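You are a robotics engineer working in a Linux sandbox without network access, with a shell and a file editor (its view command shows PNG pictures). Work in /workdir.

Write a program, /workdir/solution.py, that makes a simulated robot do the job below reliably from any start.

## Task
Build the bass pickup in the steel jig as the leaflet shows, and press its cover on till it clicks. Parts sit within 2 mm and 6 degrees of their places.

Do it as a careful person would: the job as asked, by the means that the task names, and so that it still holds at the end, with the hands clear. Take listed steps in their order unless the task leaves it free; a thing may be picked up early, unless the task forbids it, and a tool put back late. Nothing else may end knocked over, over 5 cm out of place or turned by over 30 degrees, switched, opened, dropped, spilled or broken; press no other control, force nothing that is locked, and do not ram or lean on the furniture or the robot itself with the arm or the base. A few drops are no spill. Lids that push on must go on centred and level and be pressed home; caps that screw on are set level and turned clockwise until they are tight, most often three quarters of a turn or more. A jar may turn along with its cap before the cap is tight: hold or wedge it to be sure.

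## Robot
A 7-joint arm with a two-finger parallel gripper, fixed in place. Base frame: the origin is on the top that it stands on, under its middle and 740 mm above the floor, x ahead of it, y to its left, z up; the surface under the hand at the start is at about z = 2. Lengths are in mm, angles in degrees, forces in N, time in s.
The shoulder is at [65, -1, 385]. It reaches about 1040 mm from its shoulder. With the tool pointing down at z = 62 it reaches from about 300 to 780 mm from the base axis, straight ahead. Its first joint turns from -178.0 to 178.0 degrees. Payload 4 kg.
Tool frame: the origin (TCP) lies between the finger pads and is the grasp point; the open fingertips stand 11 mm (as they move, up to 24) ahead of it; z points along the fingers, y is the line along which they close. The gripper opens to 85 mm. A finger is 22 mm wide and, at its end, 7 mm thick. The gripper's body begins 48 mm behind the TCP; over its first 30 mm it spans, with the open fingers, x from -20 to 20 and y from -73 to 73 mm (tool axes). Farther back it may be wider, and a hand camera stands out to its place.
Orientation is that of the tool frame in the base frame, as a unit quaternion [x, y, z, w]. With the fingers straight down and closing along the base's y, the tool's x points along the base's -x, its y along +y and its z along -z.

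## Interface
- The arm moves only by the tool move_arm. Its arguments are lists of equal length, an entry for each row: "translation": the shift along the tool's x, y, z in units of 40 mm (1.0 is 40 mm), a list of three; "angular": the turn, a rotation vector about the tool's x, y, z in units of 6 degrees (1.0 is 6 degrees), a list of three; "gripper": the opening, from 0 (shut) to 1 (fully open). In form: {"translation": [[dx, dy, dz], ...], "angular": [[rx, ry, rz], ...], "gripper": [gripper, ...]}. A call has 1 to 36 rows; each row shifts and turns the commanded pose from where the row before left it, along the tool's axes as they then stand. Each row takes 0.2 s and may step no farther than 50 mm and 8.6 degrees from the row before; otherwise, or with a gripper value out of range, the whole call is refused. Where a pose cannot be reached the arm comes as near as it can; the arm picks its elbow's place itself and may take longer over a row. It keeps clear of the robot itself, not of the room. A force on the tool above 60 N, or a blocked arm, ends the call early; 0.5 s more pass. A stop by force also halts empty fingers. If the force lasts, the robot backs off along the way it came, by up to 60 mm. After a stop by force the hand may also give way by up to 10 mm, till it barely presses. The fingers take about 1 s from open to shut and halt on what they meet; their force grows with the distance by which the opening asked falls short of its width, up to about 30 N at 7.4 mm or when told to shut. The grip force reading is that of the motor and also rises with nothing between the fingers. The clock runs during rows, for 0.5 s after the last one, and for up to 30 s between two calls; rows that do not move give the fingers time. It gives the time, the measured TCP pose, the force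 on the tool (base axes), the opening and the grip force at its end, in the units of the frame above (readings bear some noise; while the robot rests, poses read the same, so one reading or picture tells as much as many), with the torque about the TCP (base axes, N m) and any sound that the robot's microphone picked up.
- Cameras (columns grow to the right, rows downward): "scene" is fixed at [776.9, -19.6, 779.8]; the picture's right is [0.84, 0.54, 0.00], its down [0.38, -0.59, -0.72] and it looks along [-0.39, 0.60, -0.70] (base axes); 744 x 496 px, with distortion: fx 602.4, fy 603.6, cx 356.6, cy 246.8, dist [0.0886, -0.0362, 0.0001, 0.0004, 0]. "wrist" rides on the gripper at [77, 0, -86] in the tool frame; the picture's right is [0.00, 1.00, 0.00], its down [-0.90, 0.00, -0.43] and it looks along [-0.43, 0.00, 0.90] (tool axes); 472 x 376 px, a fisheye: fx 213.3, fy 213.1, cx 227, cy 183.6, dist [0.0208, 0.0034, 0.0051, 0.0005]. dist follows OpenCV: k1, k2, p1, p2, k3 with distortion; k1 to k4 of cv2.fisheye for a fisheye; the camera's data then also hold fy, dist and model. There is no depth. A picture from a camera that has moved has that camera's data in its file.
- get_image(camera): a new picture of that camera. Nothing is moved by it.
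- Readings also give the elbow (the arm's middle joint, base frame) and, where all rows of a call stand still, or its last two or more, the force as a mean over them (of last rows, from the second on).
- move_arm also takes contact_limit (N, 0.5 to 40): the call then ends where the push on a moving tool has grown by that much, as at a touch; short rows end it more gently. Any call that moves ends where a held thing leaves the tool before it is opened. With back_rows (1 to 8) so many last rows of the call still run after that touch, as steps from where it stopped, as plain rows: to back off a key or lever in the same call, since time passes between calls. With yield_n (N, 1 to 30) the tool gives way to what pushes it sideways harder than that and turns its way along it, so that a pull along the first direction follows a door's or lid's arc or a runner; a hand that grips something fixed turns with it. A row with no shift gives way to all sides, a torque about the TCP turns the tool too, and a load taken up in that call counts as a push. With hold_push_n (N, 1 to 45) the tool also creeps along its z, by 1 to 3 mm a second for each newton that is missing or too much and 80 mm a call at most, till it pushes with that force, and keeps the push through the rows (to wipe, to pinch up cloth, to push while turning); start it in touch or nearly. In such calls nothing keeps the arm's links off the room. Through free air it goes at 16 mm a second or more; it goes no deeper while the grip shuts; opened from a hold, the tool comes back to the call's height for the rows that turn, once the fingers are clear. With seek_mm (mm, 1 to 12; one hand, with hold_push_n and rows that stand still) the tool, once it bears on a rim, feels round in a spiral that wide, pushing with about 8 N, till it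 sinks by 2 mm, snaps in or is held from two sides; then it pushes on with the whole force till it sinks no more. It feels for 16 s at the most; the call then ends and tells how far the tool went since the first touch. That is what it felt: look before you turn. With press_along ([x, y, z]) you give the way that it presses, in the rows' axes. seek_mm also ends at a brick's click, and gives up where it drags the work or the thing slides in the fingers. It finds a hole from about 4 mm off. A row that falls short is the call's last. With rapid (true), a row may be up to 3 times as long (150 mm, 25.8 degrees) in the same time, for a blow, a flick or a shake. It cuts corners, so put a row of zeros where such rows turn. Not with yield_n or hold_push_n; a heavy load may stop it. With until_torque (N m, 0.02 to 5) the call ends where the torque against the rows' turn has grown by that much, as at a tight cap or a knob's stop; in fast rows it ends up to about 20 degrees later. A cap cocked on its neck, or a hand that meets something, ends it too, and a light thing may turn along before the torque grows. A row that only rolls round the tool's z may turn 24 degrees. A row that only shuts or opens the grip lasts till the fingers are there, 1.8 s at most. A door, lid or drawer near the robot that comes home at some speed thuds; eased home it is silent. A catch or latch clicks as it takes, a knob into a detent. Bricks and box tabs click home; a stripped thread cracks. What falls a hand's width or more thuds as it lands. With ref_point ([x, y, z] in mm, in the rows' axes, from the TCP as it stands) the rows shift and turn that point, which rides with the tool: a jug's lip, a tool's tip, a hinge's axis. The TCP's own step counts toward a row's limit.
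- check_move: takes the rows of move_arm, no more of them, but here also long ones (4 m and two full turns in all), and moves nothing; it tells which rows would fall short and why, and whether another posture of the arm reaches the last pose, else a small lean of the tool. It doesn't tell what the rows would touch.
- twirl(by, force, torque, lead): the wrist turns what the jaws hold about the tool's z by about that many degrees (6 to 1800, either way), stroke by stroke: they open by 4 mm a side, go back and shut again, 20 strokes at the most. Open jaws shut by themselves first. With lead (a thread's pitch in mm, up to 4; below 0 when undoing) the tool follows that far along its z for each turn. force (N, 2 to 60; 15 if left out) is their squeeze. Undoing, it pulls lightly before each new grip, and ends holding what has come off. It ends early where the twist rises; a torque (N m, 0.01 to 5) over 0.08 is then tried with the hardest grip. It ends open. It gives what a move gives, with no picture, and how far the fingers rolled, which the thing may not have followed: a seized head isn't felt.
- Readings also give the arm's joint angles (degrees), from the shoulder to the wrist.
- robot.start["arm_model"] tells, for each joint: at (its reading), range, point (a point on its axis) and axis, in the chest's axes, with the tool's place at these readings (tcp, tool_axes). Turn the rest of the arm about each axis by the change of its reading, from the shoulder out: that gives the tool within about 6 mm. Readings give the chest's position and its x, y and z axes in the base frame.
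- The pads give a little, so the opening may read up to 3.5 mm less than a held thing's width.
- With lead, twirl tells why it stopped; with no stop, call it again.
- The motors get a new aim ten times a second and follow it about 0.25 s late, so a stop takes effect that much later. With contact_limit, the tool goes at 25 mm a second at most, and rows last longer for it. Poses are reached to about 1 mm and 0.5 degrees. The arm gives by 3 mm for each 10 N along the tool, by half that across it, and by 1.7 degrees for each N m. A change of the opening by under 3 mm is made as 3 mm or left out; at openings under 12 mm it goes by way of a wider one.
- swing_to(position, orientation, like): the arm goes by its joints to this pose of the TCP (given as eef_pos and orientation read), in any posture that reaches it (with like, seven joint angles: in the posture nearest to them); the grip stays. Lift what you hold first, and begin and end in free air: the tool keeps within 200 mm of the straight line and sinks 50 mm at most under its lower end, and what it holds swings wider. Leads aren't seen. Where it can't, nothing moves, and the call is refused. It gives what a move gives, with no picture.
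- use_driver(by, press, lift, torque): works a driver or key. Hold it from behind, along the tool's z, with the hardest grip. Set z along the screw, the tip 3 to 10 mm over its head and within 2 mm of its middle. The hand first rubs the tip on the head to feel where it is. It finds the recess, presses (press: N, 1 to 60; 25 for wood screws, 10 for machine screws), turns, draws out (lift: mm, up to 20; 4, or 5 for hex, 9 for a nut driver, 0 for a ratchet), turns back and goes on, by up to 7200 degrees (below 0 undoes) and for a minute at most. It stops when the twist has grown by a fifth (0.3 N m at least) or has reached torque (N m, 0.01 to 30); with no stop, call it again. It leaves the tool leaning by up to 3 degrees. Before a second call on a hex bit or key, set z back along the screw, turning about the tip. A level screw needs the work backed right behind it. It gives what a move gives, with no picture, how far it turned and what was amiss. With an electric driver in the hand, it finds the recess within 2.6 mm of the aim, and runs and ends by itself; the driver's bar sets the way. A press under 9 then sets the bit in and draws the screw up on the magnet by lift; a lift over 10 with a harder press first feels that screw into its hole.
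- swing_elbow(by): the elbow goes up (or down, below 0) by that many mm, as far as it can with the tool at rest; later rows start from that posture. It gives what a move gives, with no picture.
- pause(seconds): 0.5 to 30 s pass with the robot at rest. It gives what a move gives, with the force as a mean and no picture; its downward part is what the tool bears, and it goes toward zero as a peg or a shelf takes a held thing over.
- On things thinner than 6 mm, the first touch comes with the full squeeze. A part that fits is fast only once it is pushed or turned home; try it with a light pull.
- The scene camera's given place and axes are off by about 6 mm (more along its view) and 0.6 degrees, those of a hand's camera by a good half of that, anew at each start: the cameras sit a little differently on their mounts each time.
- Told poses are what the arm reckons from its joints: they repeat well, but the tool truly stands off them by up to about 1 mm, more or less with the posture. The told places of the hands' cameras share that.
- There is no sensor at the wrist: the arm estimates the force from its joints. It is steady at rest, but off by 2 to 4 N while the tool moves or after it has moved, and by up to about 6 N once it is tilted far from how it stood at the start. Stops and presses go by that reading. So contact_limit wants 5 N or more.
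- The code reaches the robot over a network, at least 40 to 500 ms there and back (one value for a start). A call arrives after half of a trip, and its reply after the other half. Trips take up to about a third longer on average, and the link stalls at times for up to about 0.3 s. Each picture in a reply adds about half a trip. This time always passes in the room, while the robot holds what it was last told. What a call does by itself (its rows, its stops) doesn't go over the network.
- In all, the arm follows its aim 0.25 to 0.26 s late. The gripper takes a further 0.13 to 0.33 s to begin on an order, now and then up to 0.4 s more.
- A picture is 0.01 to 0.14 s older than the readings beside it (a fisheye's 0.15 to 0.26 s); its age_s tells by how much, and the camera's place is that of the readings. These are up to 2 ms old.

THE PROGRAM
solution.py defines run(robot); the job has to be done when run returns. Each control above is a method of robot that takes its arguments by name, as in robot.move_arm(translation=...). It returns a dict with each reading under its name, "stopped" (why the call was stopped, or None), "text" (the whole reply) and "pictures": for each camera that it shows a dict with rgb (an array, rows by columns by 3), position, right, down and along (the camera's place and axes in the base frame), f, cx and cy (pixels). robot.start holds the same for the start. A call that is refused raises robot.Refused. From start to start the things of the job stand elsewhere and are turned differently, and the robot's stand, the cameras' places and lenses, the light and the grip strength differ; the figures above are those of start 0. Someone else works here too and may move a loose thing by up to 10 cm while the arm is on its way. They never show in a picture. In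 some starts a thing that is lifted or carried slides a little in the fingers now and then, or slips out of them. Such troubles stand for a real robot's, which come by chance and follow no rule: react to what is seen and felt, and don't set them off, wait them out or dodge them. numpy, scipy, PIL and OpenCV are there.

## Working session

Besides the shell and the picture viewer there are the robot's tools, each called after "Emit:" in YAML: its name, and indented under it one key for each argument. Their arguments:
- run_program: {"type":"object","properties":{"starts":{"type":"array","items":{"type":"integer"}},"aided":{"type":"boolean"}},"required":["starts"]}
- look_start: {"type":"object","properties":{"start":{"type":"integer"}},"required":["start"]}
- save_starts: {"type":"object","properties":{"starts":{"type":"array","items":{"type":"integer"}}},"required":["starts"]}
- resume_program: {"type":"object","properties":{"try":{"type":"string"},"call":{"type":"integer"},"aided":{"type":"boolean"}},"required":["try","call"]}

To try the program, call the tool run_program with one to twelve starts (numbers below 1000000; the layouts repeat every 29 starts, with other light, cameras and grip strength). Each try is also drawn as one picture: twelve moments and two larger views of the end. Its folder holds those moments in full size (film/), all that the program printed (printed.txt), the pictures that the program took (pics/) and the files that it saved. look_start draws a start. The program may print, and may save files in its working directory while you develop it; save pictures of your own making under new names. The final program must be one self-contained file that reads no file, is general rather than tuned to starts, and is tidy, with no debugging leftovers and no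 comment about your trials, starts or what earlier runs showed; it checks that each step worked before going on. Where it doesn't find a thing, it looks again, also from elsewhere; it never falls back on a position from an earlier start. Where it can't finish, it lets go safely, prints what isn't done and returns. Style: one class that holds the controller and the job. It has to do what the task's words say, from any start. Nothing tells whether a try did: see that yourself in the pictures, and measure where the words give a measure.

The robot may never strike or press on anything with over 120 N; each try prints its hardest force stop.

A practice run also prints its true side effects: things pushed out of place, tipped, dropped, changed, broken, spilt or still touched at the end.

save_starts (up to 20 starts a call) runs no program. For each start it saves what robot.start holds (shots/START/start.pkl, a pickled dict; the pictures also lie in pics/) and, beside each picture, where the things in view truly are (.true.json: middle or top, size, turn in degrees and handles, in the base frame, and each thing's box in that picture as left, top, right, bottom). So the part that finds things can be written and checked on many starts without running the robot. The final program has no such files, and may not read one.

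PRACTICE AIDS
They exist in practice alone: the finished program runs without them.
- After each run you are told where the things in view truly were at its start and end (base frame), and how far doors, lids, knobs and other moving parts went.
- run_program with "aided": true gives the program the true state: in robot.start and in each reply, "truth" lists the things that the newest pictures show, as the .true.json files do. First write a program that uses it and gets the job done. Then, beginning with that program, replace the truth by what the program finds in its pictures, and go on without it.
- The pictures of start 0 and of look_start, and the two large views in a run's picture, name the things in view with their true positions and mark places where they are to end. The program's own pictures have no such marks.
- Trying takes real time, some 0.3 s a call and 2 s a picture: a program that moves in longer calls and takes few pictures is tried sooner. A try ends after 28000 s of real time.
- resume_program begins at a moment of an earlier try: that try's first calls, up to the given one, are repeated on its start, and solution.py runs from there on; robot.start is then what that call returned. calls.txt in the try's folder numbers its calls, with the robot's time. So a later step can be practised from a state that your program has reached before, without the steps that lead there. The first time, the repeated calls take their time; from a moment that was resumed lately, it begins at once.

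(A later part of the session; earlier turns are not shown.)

```bash
cd /workdir; ls; ls runs | tail -20; wc -l src/*.py; cat src/a_head.py src/b_shapes.py
```

```text
build.py
dev
pics
runs
shots
solution.py
src
start0
tmp
015_start65
016_start60
016_start69
016_start71
016_start74
016_start75
016_start76
016_start79
016_start84
017_start71
017_start74
017_start76
017_start79
018_start76
019_start61
019_start62
019_start63
019_start64
019_start66
019_start67
   89 src/a_head.py
  136 src/b_shapes.py
   86 src/c_vision.py
   87 src/d_fit.py
  180 src/e_find.py
  162 src/f_plan.py
  390 src/j_job.py
  219 src/k_job.py
 1349 total
"""Builds the bass pickup in its jig: magnet, base plate, two coils, eight pole pieces, cover.

Lengths are in mm and angles in degrees. Poses are 4x4 matrices. A part's frame lies in the middle
of its body, x along its length and z through its faces (along the axis of a pole piece).
"""
import contextlib
import itertools
from types import SimpleNamespace

import cv2
import numpy as np
from scipy.spatial.transform import Rotation

UP = np.array([0.0, 0.0, 1.0])
BOARD_MIDDLE_Z = 6.0


# ---------------------------------------------------------------- poses

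def frame(axes=np.eye(3), place=(0, 0, 0)):
    """A pose, or a stack of poses, from its axes and its place."""
    pose = np.tile(np.eye(4), (*np.broadcast_shapes(np.shape(axes)[:-2], np.shape(place)[:-1]), 1, 1))
    pose[..., :3, :3], pose[..., :3, 3] = axes, place
    return pose


def shift(x=0.0, y=0.0, z=0.0):
    return frame(place=(x, y, z))


def turn(axis, degrees):
    return frame(Rotation.from_rotvec(np.multiply.outer(degrees, np.eye(3)["xyz".index(axis)]), degrees=True).as_matrix())


def twist(step):
    """The pose of a small step: three shifts, then a rotation vector in degrees."""
    return frame(Rotation.from_rotvec(step[3:], degrees=True).as_matrix(), step[:3])


def untwist(pose):
    return np.r_[pose[:3, 3], Rotation.from_matrix(pose[:3, :3]).as_rotvec(degrees=True)]


def inverse(pose):
    return np.linalg.inv(pose)


def carry(pose, points):
    """Points taken through a pose, or through each of a stack of poses."""
    return np.asarray(points, float) @ np.swapaxes(pose[..., :3, :3], -1, -2) + (
        pose[..., None, :3, 3] if pose.ndim > 2 else pose[:3, 3])


def moved(pose, offset):
    return frame(place=offset) @ pose


def unit(vectors):
    return vectors / np.maximum(np.linalg.norm(vectors, axis=-1, keepdims=True), 1e-9)


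def tilt(pose):
    """The angle between a pose's z and the vertical, whichever way up it is."""
    return np.degrees(np.arccos(min(abs(pose[2, 2]), 1.0)))


def apart(poses, other):
    """How far poses are from another one, with a degree of turn counting like a millimetre."""
    cosine = (np.sum(poses[..., :3, :3] * other[:3, :3], axis=(-1, -2)) - 1) / 2
    return np.hypot(np.linalg.norm((poses - other)[..., :3, 3], axis=-1), np.degrees(np.arccos(np.clip(cosine, -1, 1))))


def heading(vector):
    return np.degrees(np.arctan2(vector[..., 1], vector[..., 0]))


def wrap(angle):
    return (angle + 180) % 360 - 180


def hand_down(bearing):
    """The tool pointing down, with its camera on the side of that bearing."""
    return turn("z", bearing) @ turn("x", 180)


def grid(*axes):
    return np.stack(np.meshgrid(*axes, indexing="ij"), axis=-1).reshape(-1, len(axes)).astype(float)


# ---------------------------------------------------------------- the parts and the hand

def polygon(corners, spacing=2.0):
    """Points with their outward normals along a counter-clockwise polygon."""
    corners, rows = np.array(corners, float), []
    for a, b in zip(corners, np.roll(corners, -1, axis=0)):
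        length, way = np.linalg.norm(b - a), unit(b - a)
        rows += [[*(a + s * way), way[1], -way[0]]
                 for s in np.linspace(1.2, length - 1.2, max(2, int(length / spacing)))]
    return np.array(rows)


def rectangle(x0, x1, half_y, spacing=2.0):
    return polygon([(x1, -half_y), (x1, half_y), (x0, half_y), (x0, -half_y)], spacing)


def rounded(half_x, half_y, radius):
    rows = []
    for angle in np.radians(np.arange(7.5, 360, 15)):
        normal = np.array([np.cos(angle), np.sin(angle)])
        rows.append([*(np.sign(normal) * [half_x - radius, half_y - radius] + radius * normal), *normal])
    for side in (1, -1):
        rows += [[x, side * half_y, 0, side] for x in np.arange(1 - half_x + radius, half_x - radius, 2.0)]
        rows += [[side * half_x, y, side, 0] for y in np.arange(1 - half_y + radius, half_y - radius, 2.0)]
    return np.array(rows)


def bore(x, y, radius):
    rows = rounded(radius, radius, radius)[::1 if radius > 4 else 2]
    return rows * [1, 1, -1, -1] + [x, y, 0, 0]


def wall(outline, top, bottom, bevel=0.0, hole=False, weight=1.0):
    """Rows of x, y, normal x, normal y, top, bottom, mirroring bevel, whether it is a hole, weight."""
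    return np.c_[outline, np.tile([top, bottom, bevel, hole, weight], (len(outline), 1))]


def shape(size, walls, blocks=(), **facts):
    """A kind of part: its body's size, its edges, and the boxes (low corner, high corner) that fill it."""
    half = np.array(size) / 2
    return SimpleNamespace(half=half, walls=np.vstack(walls), blocks=np.array(blocks or [(-half, half)], float), **facts)


BORE_X, ROW_Y, PEG_X, PIN_X = (-28.5, -9.5, 9.5, 28.5), 10.8, 19.0, 54.0
BORES = list(itertools.product(BORE_X, (-ROW_Y, ROW_Y)))
PLATE_CORNER = [(61, 7), (50, 11), (47, 23), (44, 26)]
PLATE_SIDE = PLATE_CORNER + [(-x, y) for x, y in PLATE_CORNER[::-1]]

SHAPES = {
    "board": shape((470, 235, 8), [wall(rectangle(-234.6, 234.6, 117.1, 6), 4, -4)]),
    "jig": shape(
        (150, 80, 12),
        [wall(rectangle(-75, 75, 40), 6, -6, bevel=1.3)]
        + [wall(rectangle(*xs, 15), 12, 6, bevel=1.0, weight=0.5) for xs in ((38.6, 63.4), (-63.4, -38.6))],
        [((-75, -40, -6), (75, 40, 6)), ((38.6, -15, 6), (63.4, 15, 12)), ((-63.4, -15, 6), (-38.6, 15, 12))]
        + [((x - 2, -2, 12), (x + 2, 2, 20)) for x in (-PIN_X, PIN_X)]
        + [((x - 2, y - 2, 6), (x + 2, y + 2, 12)) for x in (-30, 30) for y in (-18.6, 18.6)]),
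    "magnet": shape((76, 32, 6), [wall(rectangle(-38, 38, 16), 3, -3)]),
    "plate": shape(
        (122, 52, 2.5),
        [wall(polygon(PLATE_SIDE + [(-x, -y) for x, y in PLATE_SIDE]), 1.25, -1.25)]
        + [wall(bore(x, y, 5.5), 1.25, -1.25, hole=True) for x, y in BORES]
        + [wall(bore(x, 0, 2.6), 1.25, -1.25, hole=True) for x in (-PIN_X, PIN_X)],
        [((-49, -26, -1.25), (49, 26, 1.25)), ((-61, -10, -1.25), (61, 10, 1.25))]
        + [((x - 1.5, y - 1.5, 1.25), (x + 1.5, y + 1.5, 10.5)) for x in (-PEG_X, PEG_X) for y in (-ROW_Y, ROW_Y)]),
    "coil": shape(
        (82.8, 20.8, 13),
        [wall(rounded(41.4, 10.4, 10.4), 6.5, -6.5)]
        + [wall(bore(x, 0, 5.5), 6.5, -6.5, hole=True) for x in BORE_X]
        + [wall(bore(x, 0, 2.2), 6.5, -6.5, hole=True) for x in (-PEG_X, PEG_X)]),
    "lying coil": shape((82.8, 20.8, 13), [wall(rounded(41.2, 10.2, 10.2), 5.3, -5.3)]),
    "pole": shape((9.5, 9.5, 20), [wall(rounded(4.75, 4.75, 4.75), 10, -10, bevel=0.6)]),
    "lying pole": shape((20, 9.5, 9.5), [wall(rectangle(-9.6, 9.6, 3.4, 1.0), 1.7, 1.7)]),
    "cover": shape(
        (89.8, 48.6, 16),
        [wall(rounded(44.9, 24.4, 6.6), 8, -8)] + [wall(bore(x, y, 5.0), 8, 6.5, hole=True) for x, y in BORES]),
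}


def contour(kind, eye, focal):
    """The edges of a part that face an eye (in the part's frame): points, tangents and weights."""
    x, y, nx, ny, top, bottom, bevel, hole, weight = SHAPES[kind].walls.T
    side = 1.0 if eye[2] >= 0 else -1.0
    if side < 0:
        top, bottom = bottom, top
    out, over = (eye[0] - x) * nx + (eye[1] - y) * ny, (eye[2] - top) * side
    distance = np.sqrt((eye[0] - x) ** 2 + (eye[1] - y) ** 2 + over ** 2)
    facing = out / np.maximum(np.hypot(out, over), 1e-6)
    span = focal * np.abs(top - bottom) * facing / distance
    clear = weight * np.where((bevel > 0) & (np.abs(facing) < 0.12), 0.25, 1.0)
    layers = [(bevel, top, clear * ((span <= 0) & (over > 0))),
              (0, (top + bottom) / 2, 0.5 * clear * ((span > 0) & (span < 1.5) & ((over > 0) | (hole == 0)))),
              (0, top - side * bevel, np.where(span < 3, 0.2, 0.5) * clear * ((span >= 1.5) & ((over > 0) | (hole == 0)))),
              (0, bottom, 0.3 * weight * ((span >= 3) & (hole == 0)))]
    points = np.vstack([np.c_[x - inset * nx, y - inset * ny, z] for inset, z, _ in layers])
    tangents = np.tile(np.c_[-ny, nx, 0 * nx], (len(layers), 1))
    weights = np.concatenate([w for _, _, w in layers])
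    if kind == "pole" and np.hypot(*eye[:2]) > 15:
        radius = SHAPES[kind].half[0]
        angles = np.arctan2(eye[1], eye[0]) + np.array([1, -1]) * np.arccos(radius / np.hypot(*eye[:2]))
        flanks = np.array([[radius * np.cos(a), radius * np.sin(a), z] for a in angles for z in range(-8, 9, 2)])
        points, tangents = np.vstack([points, flanks]), np.vstack([tangents, np.tile(UP, (len(flanks), 1))])
        weights = np.r_[weights, np.full(len(flanks), 0.6)]
    return points[weights > 0], tangents[weights > 0], weights[weights > 0]


FULL_OPENING = 85.0
MOUNT = shift(77, 0, -86) @ turn("y", -25.5) @ turn("z", 90)


def fingertip(opening):
    """How far the fingertips stand ahead of the TCP; they swing forward as they close."""
    return 24.1 - 58.5 * (1 - np.sqrt(1 - ((opening / 2 - 5.5) / 58.5) ** 2))


def finger_blocks(opening):
    tip, gap = fingertip(opening), opening / 2
    right = np.array([((-11, gap, tip - 38), (11, gap + 7.5, tip)), ((-8, gap + 2, tip - 45), (8, gap + 14, tip - 5)),
                      ((-20, gap + 1, -100), (20, 75, tip - 33))])
    left = np.sort(right * [1, -1, 1], axis=1)
    return np.vstack([right, left, [((-20, -75, -100), (20, 75, -38))]])


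def finger_contour(opening):
    """The edges of the finger pads that the wrist camera sees, in the tool's frame."""
    tip, gap = fingertip(opening), opening / 2
    rows = [[10, gap + y, tip - 1.8, 0, 1, 0] for y in np.arange(2, 6, 0.5)]
    rows += [[7.5, gap + y, tip - 7.0, 0, 1, 0] for y in np.arange(8.5, 11, 0.5)]
    if opening > 15:
        rows += [[11, gap + 6.6, tip - z, 0, 0, 1] for z in range(5, 34, 2)]
        rows += [[11, gap + 1.4, tip - z, 0, 0, 1] for z in range(8, 34, 3)]
        rows += [[-11, gap + 0.1, tip - z, 0, 0, 1] for z in range(7, 30, 2)]
        rows += [[x, gap + 0.1, tip + 0.4, 1, 0, 0] for x in range(-5, 7, 1)]
    rows = np.array(rows, float)
    rows = np.vstack([rows, rows * [1, -1, 1, 1, 1, 1]])
    return rows[:, :3], rows[:, 3:], np.ones(len(rows))
```

```bash
cd /workdir; cat src/c_vision.py src/d_fit.py
```

```text
# ---------------------------------------------------------------- pictures

def project(lens, points):
    """Pixels of points that are given in a camera's frame."""
    x, y, z = np.moveaxis(points, -1, 0)
    k = lens["dist"]
    if lens["model"] == "fisheye":
        radius = np.hypot(x, y) + 1e-9
        angle = np.arctan2(radius, z)
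        square = angle * angle
        scale = angle * (1 + square * (k[0] + square * (k[1] + square * (k[2] + square * k[3])))) / radius
    else:
        depth = np.maximum(z, 1e-3)
        square = np.minimum((x * x + y * y) / depth ** 2, 1.5)
        scale = (1 + square * (k[0] + square * (k[1] + square * k[4]))) / depth
    return np.stack([lens["cx"] + lens["f"] * scale * x, lens["cy"] + lens["fy"] * scale * y], axis=-1)


def in_picture(lens, pixels, border=5):
    height, width = lens["rgb"].shape[:2]
    inside = np.all((pixels > border) & (pixels < np.array([width, height]) - 1 - border), axis=-1)
    if lens["model"] == "fisheye":
        inside &= np.hypot(pixels[..., 0] - lens["cx"], pixels[..., 1] - lens["cy"]) < 1.1 * lens["f"]
    return inside


def sample(image, pixels, method=cv2.INTER_LINEAR):
    """The image's values at a two-dimensional array of pixels."""
    return cv2.remap(image, pixels.astype(np.float32), None, method, borderMode=cv2.BORDER_REPLICATE)


def hidden(points, eye, pose, blocks, margin):
    """Which points have one of a body's boxes, grown by the margin, between them and the eye."""
    back = inverse(pose)
    start = carry(back, eye)
    ray = carry(back, points) - start
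    ray = np.where(np.abs(ray) < 1e-9, 1e-9, ray)
    covered = np.zeros(ray.shape[:-1], bool)
    for low, high in blocks:
        a, b = (low - margin - start) / ray, (high + margin - start) / ray
        enter, leave = np.minimum(a, b).max(axis=-1), np.maximum(a, b).min(axis=-1)
        covered |= (enter < leave) & (enter < 1) & (leave > 0)
    return covered


def edge_offsets(view, points, tangents, reach):
    """Seeks an edge across each point (camera frame) of a contour, up to `reach` pixels away.

    Gives the offsets in pixels, how a shift of each point changes its offset, and the edges' strength (0 to 1).
    """
    pixels = project(view.lens, points)
    along = unit(project(view.lens, points + 0.1 * tangents) - pixels)
    across = along[:, ::-1] * [1, -1]
    normals = unit(np.cross(points, tangents))
    slope = normals * np.sum((project(view.lens, points + 0.1 * normals) - pixels) * across, axis=1)[:, None] / 0.1
    steps = np.arange(-np.ceil(reach) - 1.5, np.ceil(reach) + 1.6, 0.5)
    line = pixels[:, None] + steps[None, :, None] * across[:, None]
    profile = sum(sample(view.image, line + k * along[:, None], cv2.INTER_CUBIC) for k in (-0.8, 0, 0.8)) / 3
    change = np.linalg.norm(profile[:, 3:] - profile[:, :-3], axis=2)
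    places = steps[3:] - 0.75
    peaks = (change[:, 1:-1] >= change[:, 2:]) & (change[:, 1:-1] > change[:, :-2])
    merit = peaks * change[:, 1:-1] * np.exp(-(places[1:-1] / reach) ** 2)
    rows, best = np.arange(len(points)), merit.argmax(axis=1) + 1
    before, peak, after = (change[rows, best + k] for k in (-1, 0, 1))
    offsets = places[best] + np.clip(0.25 * (before - after) / np.minimum(before - 2 * peak + after, -1e-6), -0.5, 0.5)
    brightness = profile[rows, best + 1].mean(axis=1)
    strength = np.clip((peak - 1.5 - 0.025 * brightness) / (2 + 0.18 * brightness), 0, 1) * peaks[rows, best - 1]
    return offsets, slope, strength


def robust_step(rows, offsets, weights, scale, stiffness, drift):
    """The step that best explains the offsets, with outliers faded out and a spring against the drift so far."""
    step = np.zeros(rows.shape[1])
    for width in (3 * scale, 1.5 * scale, scale, scale):
        trust = weights / (1 + ((offsets - rows @ step) / width) ** 2) ** 1.5
        normal = rows.T @ (rows * trust[:, None]) + np.diag(stiffness)
        step = np.linalg.solve(normal, rows.T @ (trust * offsets) - stiffness * drift)
    return step


def chroma(rgb):
    """Blue against red, and green against both, as logarithms: they hardly change with shade."""
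    red, green, blue = np.moveaxis(np.log(rgb + 6.0), -1, 0)
    return np.stack([blue - red, green - (red + blue) / 2], axis=-1)


def make_view(picture, reading):
    """A wrist picture with the tool's pose and the opening at which it was taken."""
    axes = Rotation.from_matrix(np.array([picture["right"], picture["down"], picture["along"]]).T).as_matrix()
    light = 85 * (picture["rgb"].astype(np.float32) / 130) ** 1.5
    return SimpleNamespace(lens=picture, image=light, opening=reading["grip_width"], mount=MOUNT, held=[], margin=2.0,
                           tool=frame(axes @ MOUNT[:3, :3].T, reading["eef_pos"]))


def edge_terms(view, to_camera, points, tangents, weights, reach):
    """For a contour in a body's frame: how the body's steps change the edge offsets, the offsets, the weights."""
    offsets, slope, strength = edge_offsets(view, carry(to_camera, points), tangents @ to_camera[:3, :3].T, reach)
    slope = slope @ to_camera[:3, :3]
    return np.c_[slope, np.radians(np.cross(points, slope))], offsets, weights * strength


def calibrate(views):
    """Where the wrist camera truly sits on the hand, by the edges of the fingers in its pictures."""
    outlines, stiffness = [finger_contour(view.opening) for view in views], 0.3 / np.array([3, 3, 8, 0.3, 0.3, 0.3]) ** 2

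    def refine(mount, reaches):
        for reach in reaches:
            terms = [edge_terms(view, inverse(mount), *outline, reach) for view, outline in zip(views, outlines)]
            rows, offsets, weights = (np.concatenate(term) for term in zip(*terms))
            turning = rows[:, 3:] - np.radians(np.cross(mount[:3, 3], rows[:, :3]))
            rows = -np.c_[rows[:, :3] @ mount[:3, :3], turning @ mount[:3, :3]]
            step = robust_step(rows, offsets, weights, reach / 3, stiffness, untwist(inverse(MOUNT) @ mount))
            mount = mount @ twist(step)
        return np.sum(weights * np.exp(-((offsets - rows @ step) / 0.6) ** 2)), mount

    tries = [refine(MOUNT @ shift(*offset), (4, 2.5, 1.5)) for offset in grid(range(-6, 7, 3), range(-6, 7, 3), range(-12, 13, 6))]
    return refine(max(tries, key=lambda found: found[0])[1], (1.5, 1.5))[1]


def in_sight(view, points, blockers=()):
    """Which points (base frame) lie in the view with neither the hand nor a blocker (pose, boxes) before them."""
    camera = view.tool @ view.mount
    seen = in_picture(view.lens, project(view.lens, carry(inverse(camera), points)))
    seen[seen] = ~hidden(points[seen], camera[:3, 3], view.tool, finger_blocks(view.opening), view.margin)
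    for pose, blocks in blockers:
        seen[seen] = ~hidden(points[seen], camera[:3, 3], pose, blocks, 1.0)
    return seen


def body_terms(members, pose, view, reach, blockers):
    """The edge terms in one view of a rigid group of parts (kind, pose in the group), and its contour's weights."""
    to_camera = inverse(view.tool @ view.mount) @ pose
    pieces = []
    for index, (kind, seat) in enumerate(members):
        points, tangents, weights = contour(kind, inverse(to_camera @ seat)[:3, 3], view.lens["f"])
        above = [(pose @ other_seat, SHAPES[other].blocks) for other, other_seat in members[index + 1:]]
        seen = in_sight(view, carry(pose @ seat, points), [*blockers, *above])
        pieces.append((carry(seat, points[seen]), tangents[seen] @ seat[:3, :3].T, weights[seen]))
    points, tangents, weights = (np.concatenate(piece) for piece in zip(*pieces))
    return (*edge_terms(view, to_camera, points, tangents, weights, reach), weights) if len(points) > 5 else None


def fit(members, pose, views, spread, reaches=(4, 2.5, 1.5, 1.5), blockers=()):
    """Moves a group of parts till its edges lie on those in the views; `spread` tells how unsure its six freedoms are.

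    Gives the pose and the share of its visible edges that the pictures bear out.
    """
    first, score = pose, 0.0
    for reach in reaches:
        terms = [term for view in views if (term := body_terms(members, pose, view, reach, blockers))]
        if not terms:
            return first, 0.0
        rows, offsets, weights, expected = (np.concatenate(term) for term in zip(*terms))
        step = robust_step(rows, offsets, weights, reach / 3, 0.5 / np.square(spread), untwist(inverse(first) @ pose))
        pose = pose @ twist(step)
        score = np.sum(weights * np.exp(-((offsets - rows @ step) / 0.8) ** 2)) / (np.sum(expected) + 3)
    return pose, score


def locate(members, pose, view, spread, scatter, blockers=(), good=0.6):
    """Like fit, in one view; where its score is not good it also starts from poses scattered about the given one."""
    found = fit(members, pose, [view], spread, (5, 3, 2, 1.5, 1.5), blockers)
    if found[1] >= good:
        return found
    steps = np.random.default_rng(0).normal(size=(50, 6)) * scatter
    rough, _ = max((fit(members, pose @ twist(step), [view], scatter, (5, 3, 2), blockers) for step in steps),
                   key=lambda other: other[1])
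    other = fit(members, rough, [view], spread, (2, 1.5, 1.5), blockers)
    return other if other[1] > found[1] + 0.08 else found


def alone(kind):
    return [(kind, np.eye(4))]
```

```bash
cd /workdir; cat src/e_find.py src/f_plan.py
```

```text
# ---------------------------------------------------------------- finding things

def ramp(values, low, high):
    return np.clip((values - low) / (high - low), 0, 1).astype(np.float32)


def chart(origin, half_x, half_y, cell):
    """A level raster about a pose; its arrays run along x first, then along y."""
    xs, ys = np.arange(-half_x, half_x + 1, cell), np.arange(-half_y, half_y + 1, cell)
    corner = origin @ shift(xs[0], ys[0])
    points = carry(origin, grid(xs, ys, [0])).reshape(len(xs), len(ys), 3) * [1, 1, 0]
    return SimpleNamespace(corner=corner, cell=cell, points=points)


def cells(area, points):
    index = np.rint(carry(inverse(area.corner), points)[..., :2] / area.cell).astype(int)
    return tuple(np.clip(index[..., axis], 0, area.points.shape[axis] - 1) for axis in (0, 1))


def best_places(area, evidence, half, count, step=6):
    """The poses of the rectangles that are fullest of the evidence and clearest of it around, with their scores."""
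    gap, rim = 1.5 * area.cell, 5 * area.cell
    span = np.arange(-(reach := int((np.hypot(*half[:2]) + rim) / area.cell) + 1), reach + 1) * area.cell
    offsets = grid(span, span, [0]).reshape(len(span), len(span), 3)
    best, angles = np.full(evidence.shape, -1.0), np.zeros(evidence.shape)
    for angle in range(0, 180, step):
        beyond = (np.abs(carry(turn("z", -angle), offsets))[..., :2] - half[:2]).max(axis=-1)
        inside, around = beyond < 0, (beyond > gap) & (beyond < rim)
        score = cv2.filter2D(evidence, -1, (inside / inside.sum() - around / around.sum()).astype(np.float32))
        angles[score > best], best = angle, np.maximum(best, score)
    places = []
    for _ in range(count):
        i, j = np.unravel_index(best.argmax(), best.shape)
        places.append((area.corner @ shift(i * area.cell, j * area.cell) @ turn("z", angles[i, j]), best[i, j]))
        best[np.linalg.norm(area.points - area.points[i, j], axis=-1) < 1.6 * half[1]] = -1
    return places


def find_board(pictures):
    """The blue board's pose from pictures of any camera, or None if they show too little of it."""
    area = chart(np.eye(4), 1000, 1000, 8)
    blue, shown = np.zeros((2, *area.points.shape[:2]), bool)
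    for picture in pictures:
        camera = frame(np.array([picture["right"], picture["down"], picture["along"]]).T, picture["position"])
        pixels = project(picture, carry(inverse(camera), area.points + BOARD_MIDDLE_Z * UP))
        colour = sample(cv2.GaussianBlur(picture["rgb"].astype(np.float32), (0, 0), 1.5), pixels)
        tint, seen = chroma(colour), in_picture(picture, pixels)
        blue |= seen & (tint[..., 0] > 0.16) & (np.abs(tint[..., 1]) < 0.2) & (colour[..., 2] > 60)
        shown |= seen
    (pose, score), = best_places(area, np.where(shown, blue, 0.3).astype(np.float32), SHAPES["board"].half, 1, step=3)
    if pose[:2, 0] @ pose[:2, 3] < 0:
        pose = pose @ turn("z", 180)
    return pose @ shift(z=BOARD_MIDDLE_Z) if score > 0.4 else None


def colours(view):
    """How far each pixel is grey, dark, brass, board or mat, and wood; the board in the picture sets the white."""
    rgb = cv2.GaussianBlur(view.lens["rgb"].astype(np.float32), (0, 0), 0.6)
    tint, light = chroma(rgb), rgb.mean(axis=2)
    board = (tint[..., 0] > 0.16) & (np.abs(tint[..., 1]) < 0.17) & (light > 50)
    if board.sum() > 500:
        tint, light = tint - np.median(tint[board], axis=0) + [0.45, 0.02], light * 125 / np.median(light[board])
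    blue, green = tint[..., 0], tint[..., 1]
    warm = ramp(-blue, 0.3, 0.5)
    ground = ramp(blue / 0.45 + green / 0.55, 0.35, 0.75) * (1 - warm)
    grey = 1 - ground - warm
    brass = np.maximum(ramp(green - 0.25 * blue, 0.25, 0.45) * warm, ramp(rgb[..., 1], 225, 245) * 0.7)
    wood = ramp(-blue, 0.25, 0.35) * ramp(blue, -1.0, -0.85) * ramp(-np.abs(green + 0.05), -0.17, -0.1) * ramp(light, 50, 65)
    dark = (1 - ground) * ramp(-light, -125, -95)
    return dict(grey=grey, dark=dark, light=grey * ramp(light, 95, 135), brass=brass, ground=ground, wood=wood,
                copper=ramp(-blue, 0.55, 0.85) * ramp(-green, -0.25, -0.15),
                steel=(1 - ramp(np.hypot(blue, green), 0.18, 0.34)) * ramp(light, 55, 105))


def overhead(views, area, height, names, blockers=()):
    """Colours as the views show them on a level at that height: stacks of maps, not a number where unseen."""
    points, stacks = area.points + np.multiply.outer(height, UP), {}
    for view in views:
        pixels = project(view.lens, carry(inverse(view.tool @ view.mount), points))
        seen = in_sight(view, points, [*view.held, *blockers])
        for name in names:
            stacks.setdefault(name, []).append(np.where(seen, sample(view.colours[name], pixels), np.nan))
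    return {name: np.array(stack) for name, stack in stacks.items()}


def mean_map(stack):
    return (np.nansum(stack, axis=0) / (np.isfinite(stack).sum(axis=0) + 0.05)).astype(np.float32)


def ground_height(board, points):
    """The height of the board's top where it lies, and of the mat under it elsewhere."""
    half = SHAPES["board"].half
    on_board = np.all(np.abs(carry(inverse(board), points)[..., :2]) < half[:2], axis=-1)
    return board[2, 3] + np.where(on_board, half[2], -half[2])


def footprint(area, look, pose, margin):
    """The cells that lie under a part."""
    level = turn("z", -heading(pose[:, 0]))
    half = np.abs(level[:3, :3] @ pose[:3, :3]) @ SHAPES[look].half
    return np.all(np.abs(carry(level, area.points - pose[:3, 3])[..., :2]) < half[:2] + margin, axis=-1)


def telltale(colour, half, height, spread, sure):
    """How a part is told: by a patch of colour at a height over the floor (None: it varies), by how far
    its six freedoms may stray from a first guess, and by the share of its edges that a close view shows."""
    return SimpleNamespace(colour=colour, half=np.array(half), height=height, spread=np.array(spread), sure=sure)


LOOKS = {
    "jig": telltale("grey", (75, 40), None, (3, 3, 3, 8, 8, 5), 0.4),
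    "plate": telltale("brass", (55, 26), None, (6, 6, 6, 12, 12, 8), 0.6),
    "cover": telltale("light", (45, 24), None, (6, 6, 6, 12, 12, 8), 0.6),
    "magnet": telltale("dark", (38, 16), None, (6, 6, 6, 4, 6, 8), 0.6),
    "coil": telltale("dark", (41, 10.4), None, (6, 6, 6, 12, 12, 8), 0.5),
    "lying coil": telltale("copper", (40, 5.3), 20, (4, 0.3, 4, 1, 8, 2), 0.5),
    "pole": telltale("steel", (4.2, 4.2), 20, (3, 3, 0.7, 3, 3, 0.01), 0.35),
    "lying pole": telltale("steel", (10, 3.4), 6.5, (3, 3, 0.5, 0.01, 0.5, 12), 0.35),
}


def fit_loose(look, place, area, floor, views):
    """The best fit of a part near a place on the plan, whatever it rests on: its pose and score."""
    half, spread, flat = SHAPES[look].half, LOOKS[look].spread, moved(place, -place[2, 3] * UP)
    grounds = np.unique(floor[cells(area, carry(flat, grid((-6, 0, 6), (-6, 0, 6), [0])))].round())
    top = floor[cells(area, carry(flat, grid(np.linspace(-1, 1, 9), (-1, 0, 1), [0]) * half))].max()
    if "pole" in look:
        stances = [shift(z=ground + half[2]) for ground in grounds]
    elif look == "lying coil":
        stances = [shift(z=ground + half[1]) @ turn("x", 90) for ground in grounds]
    else:
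        stances = [shift(z=top + half[2] + rise) for rise in (-8, 0, 8)]
        stances += [shift(z=top + half[2] + rise) @ turn(axis, angle) for rise in (-3, 5) for axis in "xy" for angle in (-14, 14)]
        if look == "coil":
            stances += [shift(0, aside, top + 3) @ turn("x", angle) for aside in (-4, 4) for angle in (-40, -25, 25, 40)]
    rough = [fit(alone(look), flat @ stance, views, spread, (3, 2) if "pole" in look else (6, 4, 2.5)) for stance in stances]
    rough.sort(key=lambda found: -found[1] * ("lying" in look or tilt(found[0]) < 50))
    return max((fit(alone(look), pose, views, spread, (2, 1.5, 1.5)) for pose, _ in rough[:3]), key=lambda found: found[1])


def pole_colour(look, pose, views, colour):
    """How evenly the views show a colour on the upper face of a pole piece."""
    face = carry(pose, grid((-2, 0, 2), (-2, 0, 2), [10]) if look == "pole" else grid(range(-7, 8, 2), (-1, 1), [1.7]))
    shares = [sample(view.colours[colour], project(view.lens, carry(inverse(view.tool @ view.mount), face))[None]).mean()
              for view in views if in_sight(view, face, view.held).all()]
    return np.mean(shares or [0])


def candidates(kind, count, views, area, floor, taken, guesses=()):
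    """Parts of a kind, fitted at the guessed places and where its colour shows on free cells, each with a merit."""
    found = []
    for look, sign in [(look, sign) for look, sign in LOOKS.items() if look.endswith(kind)]:
        maps = overhead(views, area, floor + sign.height if sign.height else floor.max() + 9, (sign.colour, "ground"))
        evidence = np.where(taken, -0.3, 0.7 * mean_map(maps[sign.colour]) - 0.3 * mean_map(maps["ground"]))
        for place, match in best_places(area, evidence.astype(np.float32), sign.half, count) + [(guess, 0.6) for guess in guesses]:
            if match > 0.3:
                pose, score = fit_loose(look, place, area, floor, views)
                match *= pole_colour(look, pose, views, "steel") ** 2 if kind == "pole" else 1
                found.append(SimpleNamespace(kind=kind, look=look, pose=pose, score=score, merit=match * score))
    return found


def find_parts(views, board, area, wanted, jig=None):
    """The loose parts that the views show beside a known jig: the plain ones first, and no more than are wanted."""
    floor, parts = ground_height(board, area.points), []
    taken = np.zeros(floor.shape, bool) if jig is None else footprint(area, "jig", jig, 3)
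    for least, kind in itertools.product((0.38, 0.1), ("jig", "plate", "cover", "magnet", "coil", "pole")):
        count = wanted[kind] - sum(part.kind == kind for part in parts)
        found = candidates(kind, 2 * count + 1, views, area, floor, taken) if count else []
        for part in found:
            on_board = inverse(board) @ part.pose
            part.merit *= 1 - 0.65 * ramp(np.max(np.abs(on_board[:3, 3]) - SHAPES["board"].half), 35, 90)
            if part.look == "lying coil" and on_board[:2, 2] @ (on_board[:2, 3] * [1, 4]) < 0:
                part.pose = part.pose @ turn("x", 180)   # one that toppled off the board turns its top outward
        for part in sorted(found, key=lambda part: -part.merit):
            if count and part.merit > least and np.mean([*taken[footprint(area, part.look, part.pose, -2)], 0]) < 0.3:
                taken |= footprint(area, part.look, part.pose, 3)
                parts.append(part)
                count -= 1
    return parts
# ---------------------------------------------------------------- room and paths

def skin(blocks, spacing):
    """Points on the faces of boxes."""
    points = []
    for low, high in np.array(blocks, float):
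        lattice = grid(*(np.linspace(a, b, int((b - a) / spacing) + 2) for a, b in zip(low, high)))
        points.append(lattice[np.any((lattice == low) | (lattice == high), axis=1)])
    return np.vstack(points)


SKINS = {look: skin(body.blocks, 1.5) for look, body in SHAPES.items() if look != "board"}
ROUGH_SKINS = {look: skin(body.blocks, 7.0) for look, body in SHAPES.items() if look != "board"}
HAND_BODY = np.vstack(
    [skin([((-20, -73, -78), (20, 73, -48)), ((55, -14, -112), (97, 14, -75)), ((-57, -17, -112), (-30, 17, -78))], 15)]
    + [carry(turn("z", np.arange(0, 360, 24)), [[45 if back < 200 else 62, 0, -back]])[:, 0] for back in range(92, 360, 28)])


def hand_points(*openings):
    """Points on the hand and wrist (tool frame), with the fingers at each of these openings."""
    fingers = []
    for opening in openings:
        gap, tip = opening / 2, fingertip(opening)
        fingers += [grid(np.linspace(-11, 11, 7), gap + np.array([0, 3.5, 7]), [tip]),
                    grid((-11, 11), (gap, gap + 7), tip - np.arange(4, 37, 5)),
                    grid((-8, 0, 8), [gap + 11], [tip - 6]), grid((-8, 8), [gap + 14.5], tip - np.arange(10, 30, 6))]
        fingers += [grid((-16, 0, 16), [y], [z]) for y, z in np.linspace((gap + 18, tip - 28), (62 + gap / 4, -42), 5)]
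    fingers = np.vstack(fingers)
    return np.vstack([fingers, fingers * [1, -1, 1], HAND_BODY])


def clearance(area, heights, poses, points):
    """How high above a height map the lowest of the points stands, for each pose that carries them."""
    placed = carry(poses, points)
    return (placed[..., 2] - heights[cells(area, placed)]).min(axis=-1)


def hull(mask, seed):
    """The convex hull of the patch of a mask that the seed overlaps most."""
    solid = cv2.morphologyEx(mask.astype(np.uint8), cv2.MORPH_OPEN, np.ones((3, 3)))
    _, labels = cv2.connectedComponents(cv2.morphologyEx(solid, cv2.MORPH_CLOSE, np.ones((5, 5))))
    patch = labels == np.bincount(labels[seed & (labels > 0)], minlength=1).argmax()
    outline = cv2.convexHull(cv2.findNonZero(patch.astype(np.uint8)))
    return cv2.fillConvexPoly(np.zeros(mask.shape, np.uint8), outline, 1) > 0


def suspected_heights(views, board, area, bodies):
    """How high whatever may stand that is neither bare table nor a known body: low on the mat, tall beside it.

    The mat's rim counts as uneven, so that nothing is set down near the table's edge.
    """
    ground = ground_height(board, area.points)
    maps = overhead(views, area, ground + 2, ("ground", "wood"), [(pose, SHAPES[look].blocks) for look, pose in bodies])
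    soft, wood = (np.nan_to_num(maps[colour]).max(axis=0) > 0.7 for colour in ("ground", "wood"))
    on_board = ground > board[2, 3]
    mat, table = hull(soft, on_board), hull(soft | wood, on_board)
    inner, middle = (cv2.erode(mat.astype(np.uint8), np.ones((size, size))) > 0 for size in (7, 35))
    known = cv2.dilate(body_heights(area, bodies), np.ones((3, 3))) > 0
    fixtures = inner & ~soft & ~known & np.isfinite(maps["ground"]).any(axis=0)
    clutter = cv2.morphologyEx((table & ~mat & ~soft & ~wood).astype(np.uint8), cv2.MORPH_OPEN, np.ones((9, 9)))
    away = area.cell * cv2.distanceTransform((~mat).astype(np.uint8), cv2.DIST_L2, 3)
    tall = cv2.dilate(clutter, np.ones((9, 9))) * ~mat * np.clip(1.4 * (away - 60), 110, 280)
    return ground + np.maximum(8 * cv2.dilate(fixtures.astype(np.uint8), np.ones((2, 2))) + 1.5 * ~(middle | on_board), tall)


def body_heights(area, bodies):
    heights = np.full(area.points.shape[:2], -50, np.float32)
    for look, pose in bodies:
        points = carry(pose, SKINS[look])
        np.maximum.at(heights, cells(area, points), points[:, 2])
    return cv2.dilate(heights, cv2.getStructuringElement(cv2.MORPH_CROSS, (3, 3)))


def lean_and_bearing(pose):
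    """Splits a tool's orientation into a lean from straight down (a rotation vector) and the camera's bearing."""
    axis = np.cross(-UP, pose[:3, 2])
    lean = unit(axis) * np.degrees(np.arctan2(np.linalg.norm(axis), -pose[2, 2]))
    return lean, heading(Rotation.from_rotvec(-lean, degrees=True).apply(pose[:3, 0]))


def line(start, end, step, angle=7.5, roll=None):
    """Tool poses in even steps to the end. Given the wrist's present roll, it never winds through its stop."""
    (lean0, bearing0), (lean1, bearing1) = lean_and_bearing(start), lean_and_bearing(end)
    swing = wrap(bearing1 - bearing0)
    if roll is not None:
        out0, out1 = heading(start[:, 3]), heading(end[:, 3])
        swing = wrap(out1 - out0) + wrap(bearing1 - out1) - roll - wrap(bearing0 - out0 - roll)
    turning = np.hypot(swing, np.linalg.norm(lean1 - lean0))
    count = int(max(np.linalg.norm(end[:3, 3] - start[:3, 3]) / step, turning / angle)) + 1
    share = np.arange(1, count + 1)[:, None] / count
    leans = Rotation.from_rotvec(lean0 + share * (lean1 - lean0), degrees=True).as_matrix()
    return frame(leans, start[:3, 3] + share * (end[:3, 3] - start[:3, 3])) @ hand_down(bearing0 + share[:, 0] * swing)


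# ---------------------------------------------------------------- grasps

GRIPS = {   # how far down its side the fingertips best take a part, the least that will do, and the room under them
    "magnet": (5.0, 2.5, 1.2), "plate": (6.5, 3.5, 0.8), "coil": (5.5, 3.0, 1.2), "lying coil": (8.0, 5.0, 1.2),
    "pole": (8.0, 4.5, 1.2), "lying pole": (8.5, 6.5, 1.2), "cover": (10.0, 3.0, 1.2),
}


def face_up(pose):
    return pose if pose[2, 2] >= 0 else pose @ turn("x", 180)


def grip_frames(part):
    """The boxes of a part on which the fingers may close along y from above: pose, half size and cost."""
    pose, half = face_up(part.pose), SHAPES[part.look].half
    if part.look == "pole":
        return [(pose @ turn("z", angle), half, 0) for angle in range(0, 180, 15)]
    if part.look == "lying coil":
        return [(face_up(part.pose @ turn("x", 90)), half[[0, 2, 1]], 0)]
    if part.look in ("magnet", "coil", "lying pole"):
        return [(pose, half, 0), (pose @ turn("z", 90), half[[1, 0, 2]], 60)]
    if part.look == "plate":
        pegs, slant = np.array([1.5, np.hypot(PEG_X, ROW_Y) + 1.5, 4.6]), np.degrees(np.arctan2(PEG_X, ROW_Y))
        return [(pose, half, 0)] + [(pose @ shift(z=5.9) @ turn("z", angle), pegs, 20) for angle in (slant, -slant)]
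    return [(pose, half, 0)]


def grasp_choices(look, base, half):
    """Tool poses that close on a box along its y, and their costs. A lying pole's sides are taken aslant, to stand it up."""
    deeper, leans, rolls = (0, 5) if look == "coil" else [0], range(-30, 51, 5), (0, -4, 4, -8, 8, -12, 12)
    alongs = [x for x in (0, -6, 6, -12, 12, -20, 20, -28, 28) if x == 0 or abs(x) < half[0] - 11]
    narrow = half[0] < 5
    aslant = look == "lying pole" and not narrow
    if narrow:
        rolls, alongs = [0], (0, -6, 6)
    elif aslant:
        leans, rolls, alongs = [-45, -40, -35, -30, 45, 50, 55, 60], (0, -8, 8), range(-9, 10)
    side, lean, roll, along, depth = grid((0, 180), leans, rolls, alongs, np.add(deeper, GRIPS[look][0])).T
    contact = np.c_[-7 * np.clip(lean / 25, -1, 1), 0 * lean, np.full(len(lean), fingertip(2 * half[1]))]
    under = (11 - np.abs(contact[:, 0])) * np.abs(np.sin(np.radians(lean)))
    places = base @ frame(place=np.c_[along, 0 * along, half[2] - depth + under])
    hands = turn("z", side) @ turn("x", 180) @ turn("y", lean) @ frame(place=-contact)
    costs = 2 * np.abs(roll) + 0.2 * roll ** 2
    if not aslant:
        costs += np.where(lean < 0, 0.3, 0.15) * np.abs(lean) + 0.004 * lean ** 2 + (2 if narrow else 0.4) * np.abs(along)
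    if narrow:
        costs[np.abs(contact[:, 0] - along * np.cos(np.radians(side))) > 7.1] = np.inf
    return places @ turn("x", roll) @ hands, costs


def approach(tools):
    """The steepest way up along which fingers slide off what stands between them."""
    return unit(UP - tools[..., :3, 1] * tools[..., 2:3, 1])


def bite(tools, base, half):
    """How far down its sides both fingertips reach on a part: at their deepest, and with regard to their width."""
    edges = carry(inverse(base) @ tools, grid(range(-11, 12, 2), (-half[1], half[1]), [fingertip(2 * half[1])]))
    edges = edges.reshape(len(tools), -1, 2, 3)
    depths, beside = np.maximum(half[2] - edges[..., 2], 0), np.abs(edges[..., 0]) < half[0]
    deepest, mean = depths.max(axis=1), np.sum(depths * beside, axis=1) / np.maximum(beside.sum(axis=1), 1)
    return deepest.min(axis=1), np.sqrt(deepest * mean).min(axis=1)


def held_length(holds):
    """How much of a lying pole's axis lies between the pads, for each of its poses in the tool's frame."""
    axis = carry(holds, grid(np.arange(-9.25, 9.5, 0.5), [0], [0]))
    return 0.5 * np.sum((np.abs(axis[..., 0]) < 11) & (axis[..., 2] < fingertip(9.5)), axis=-1)
```

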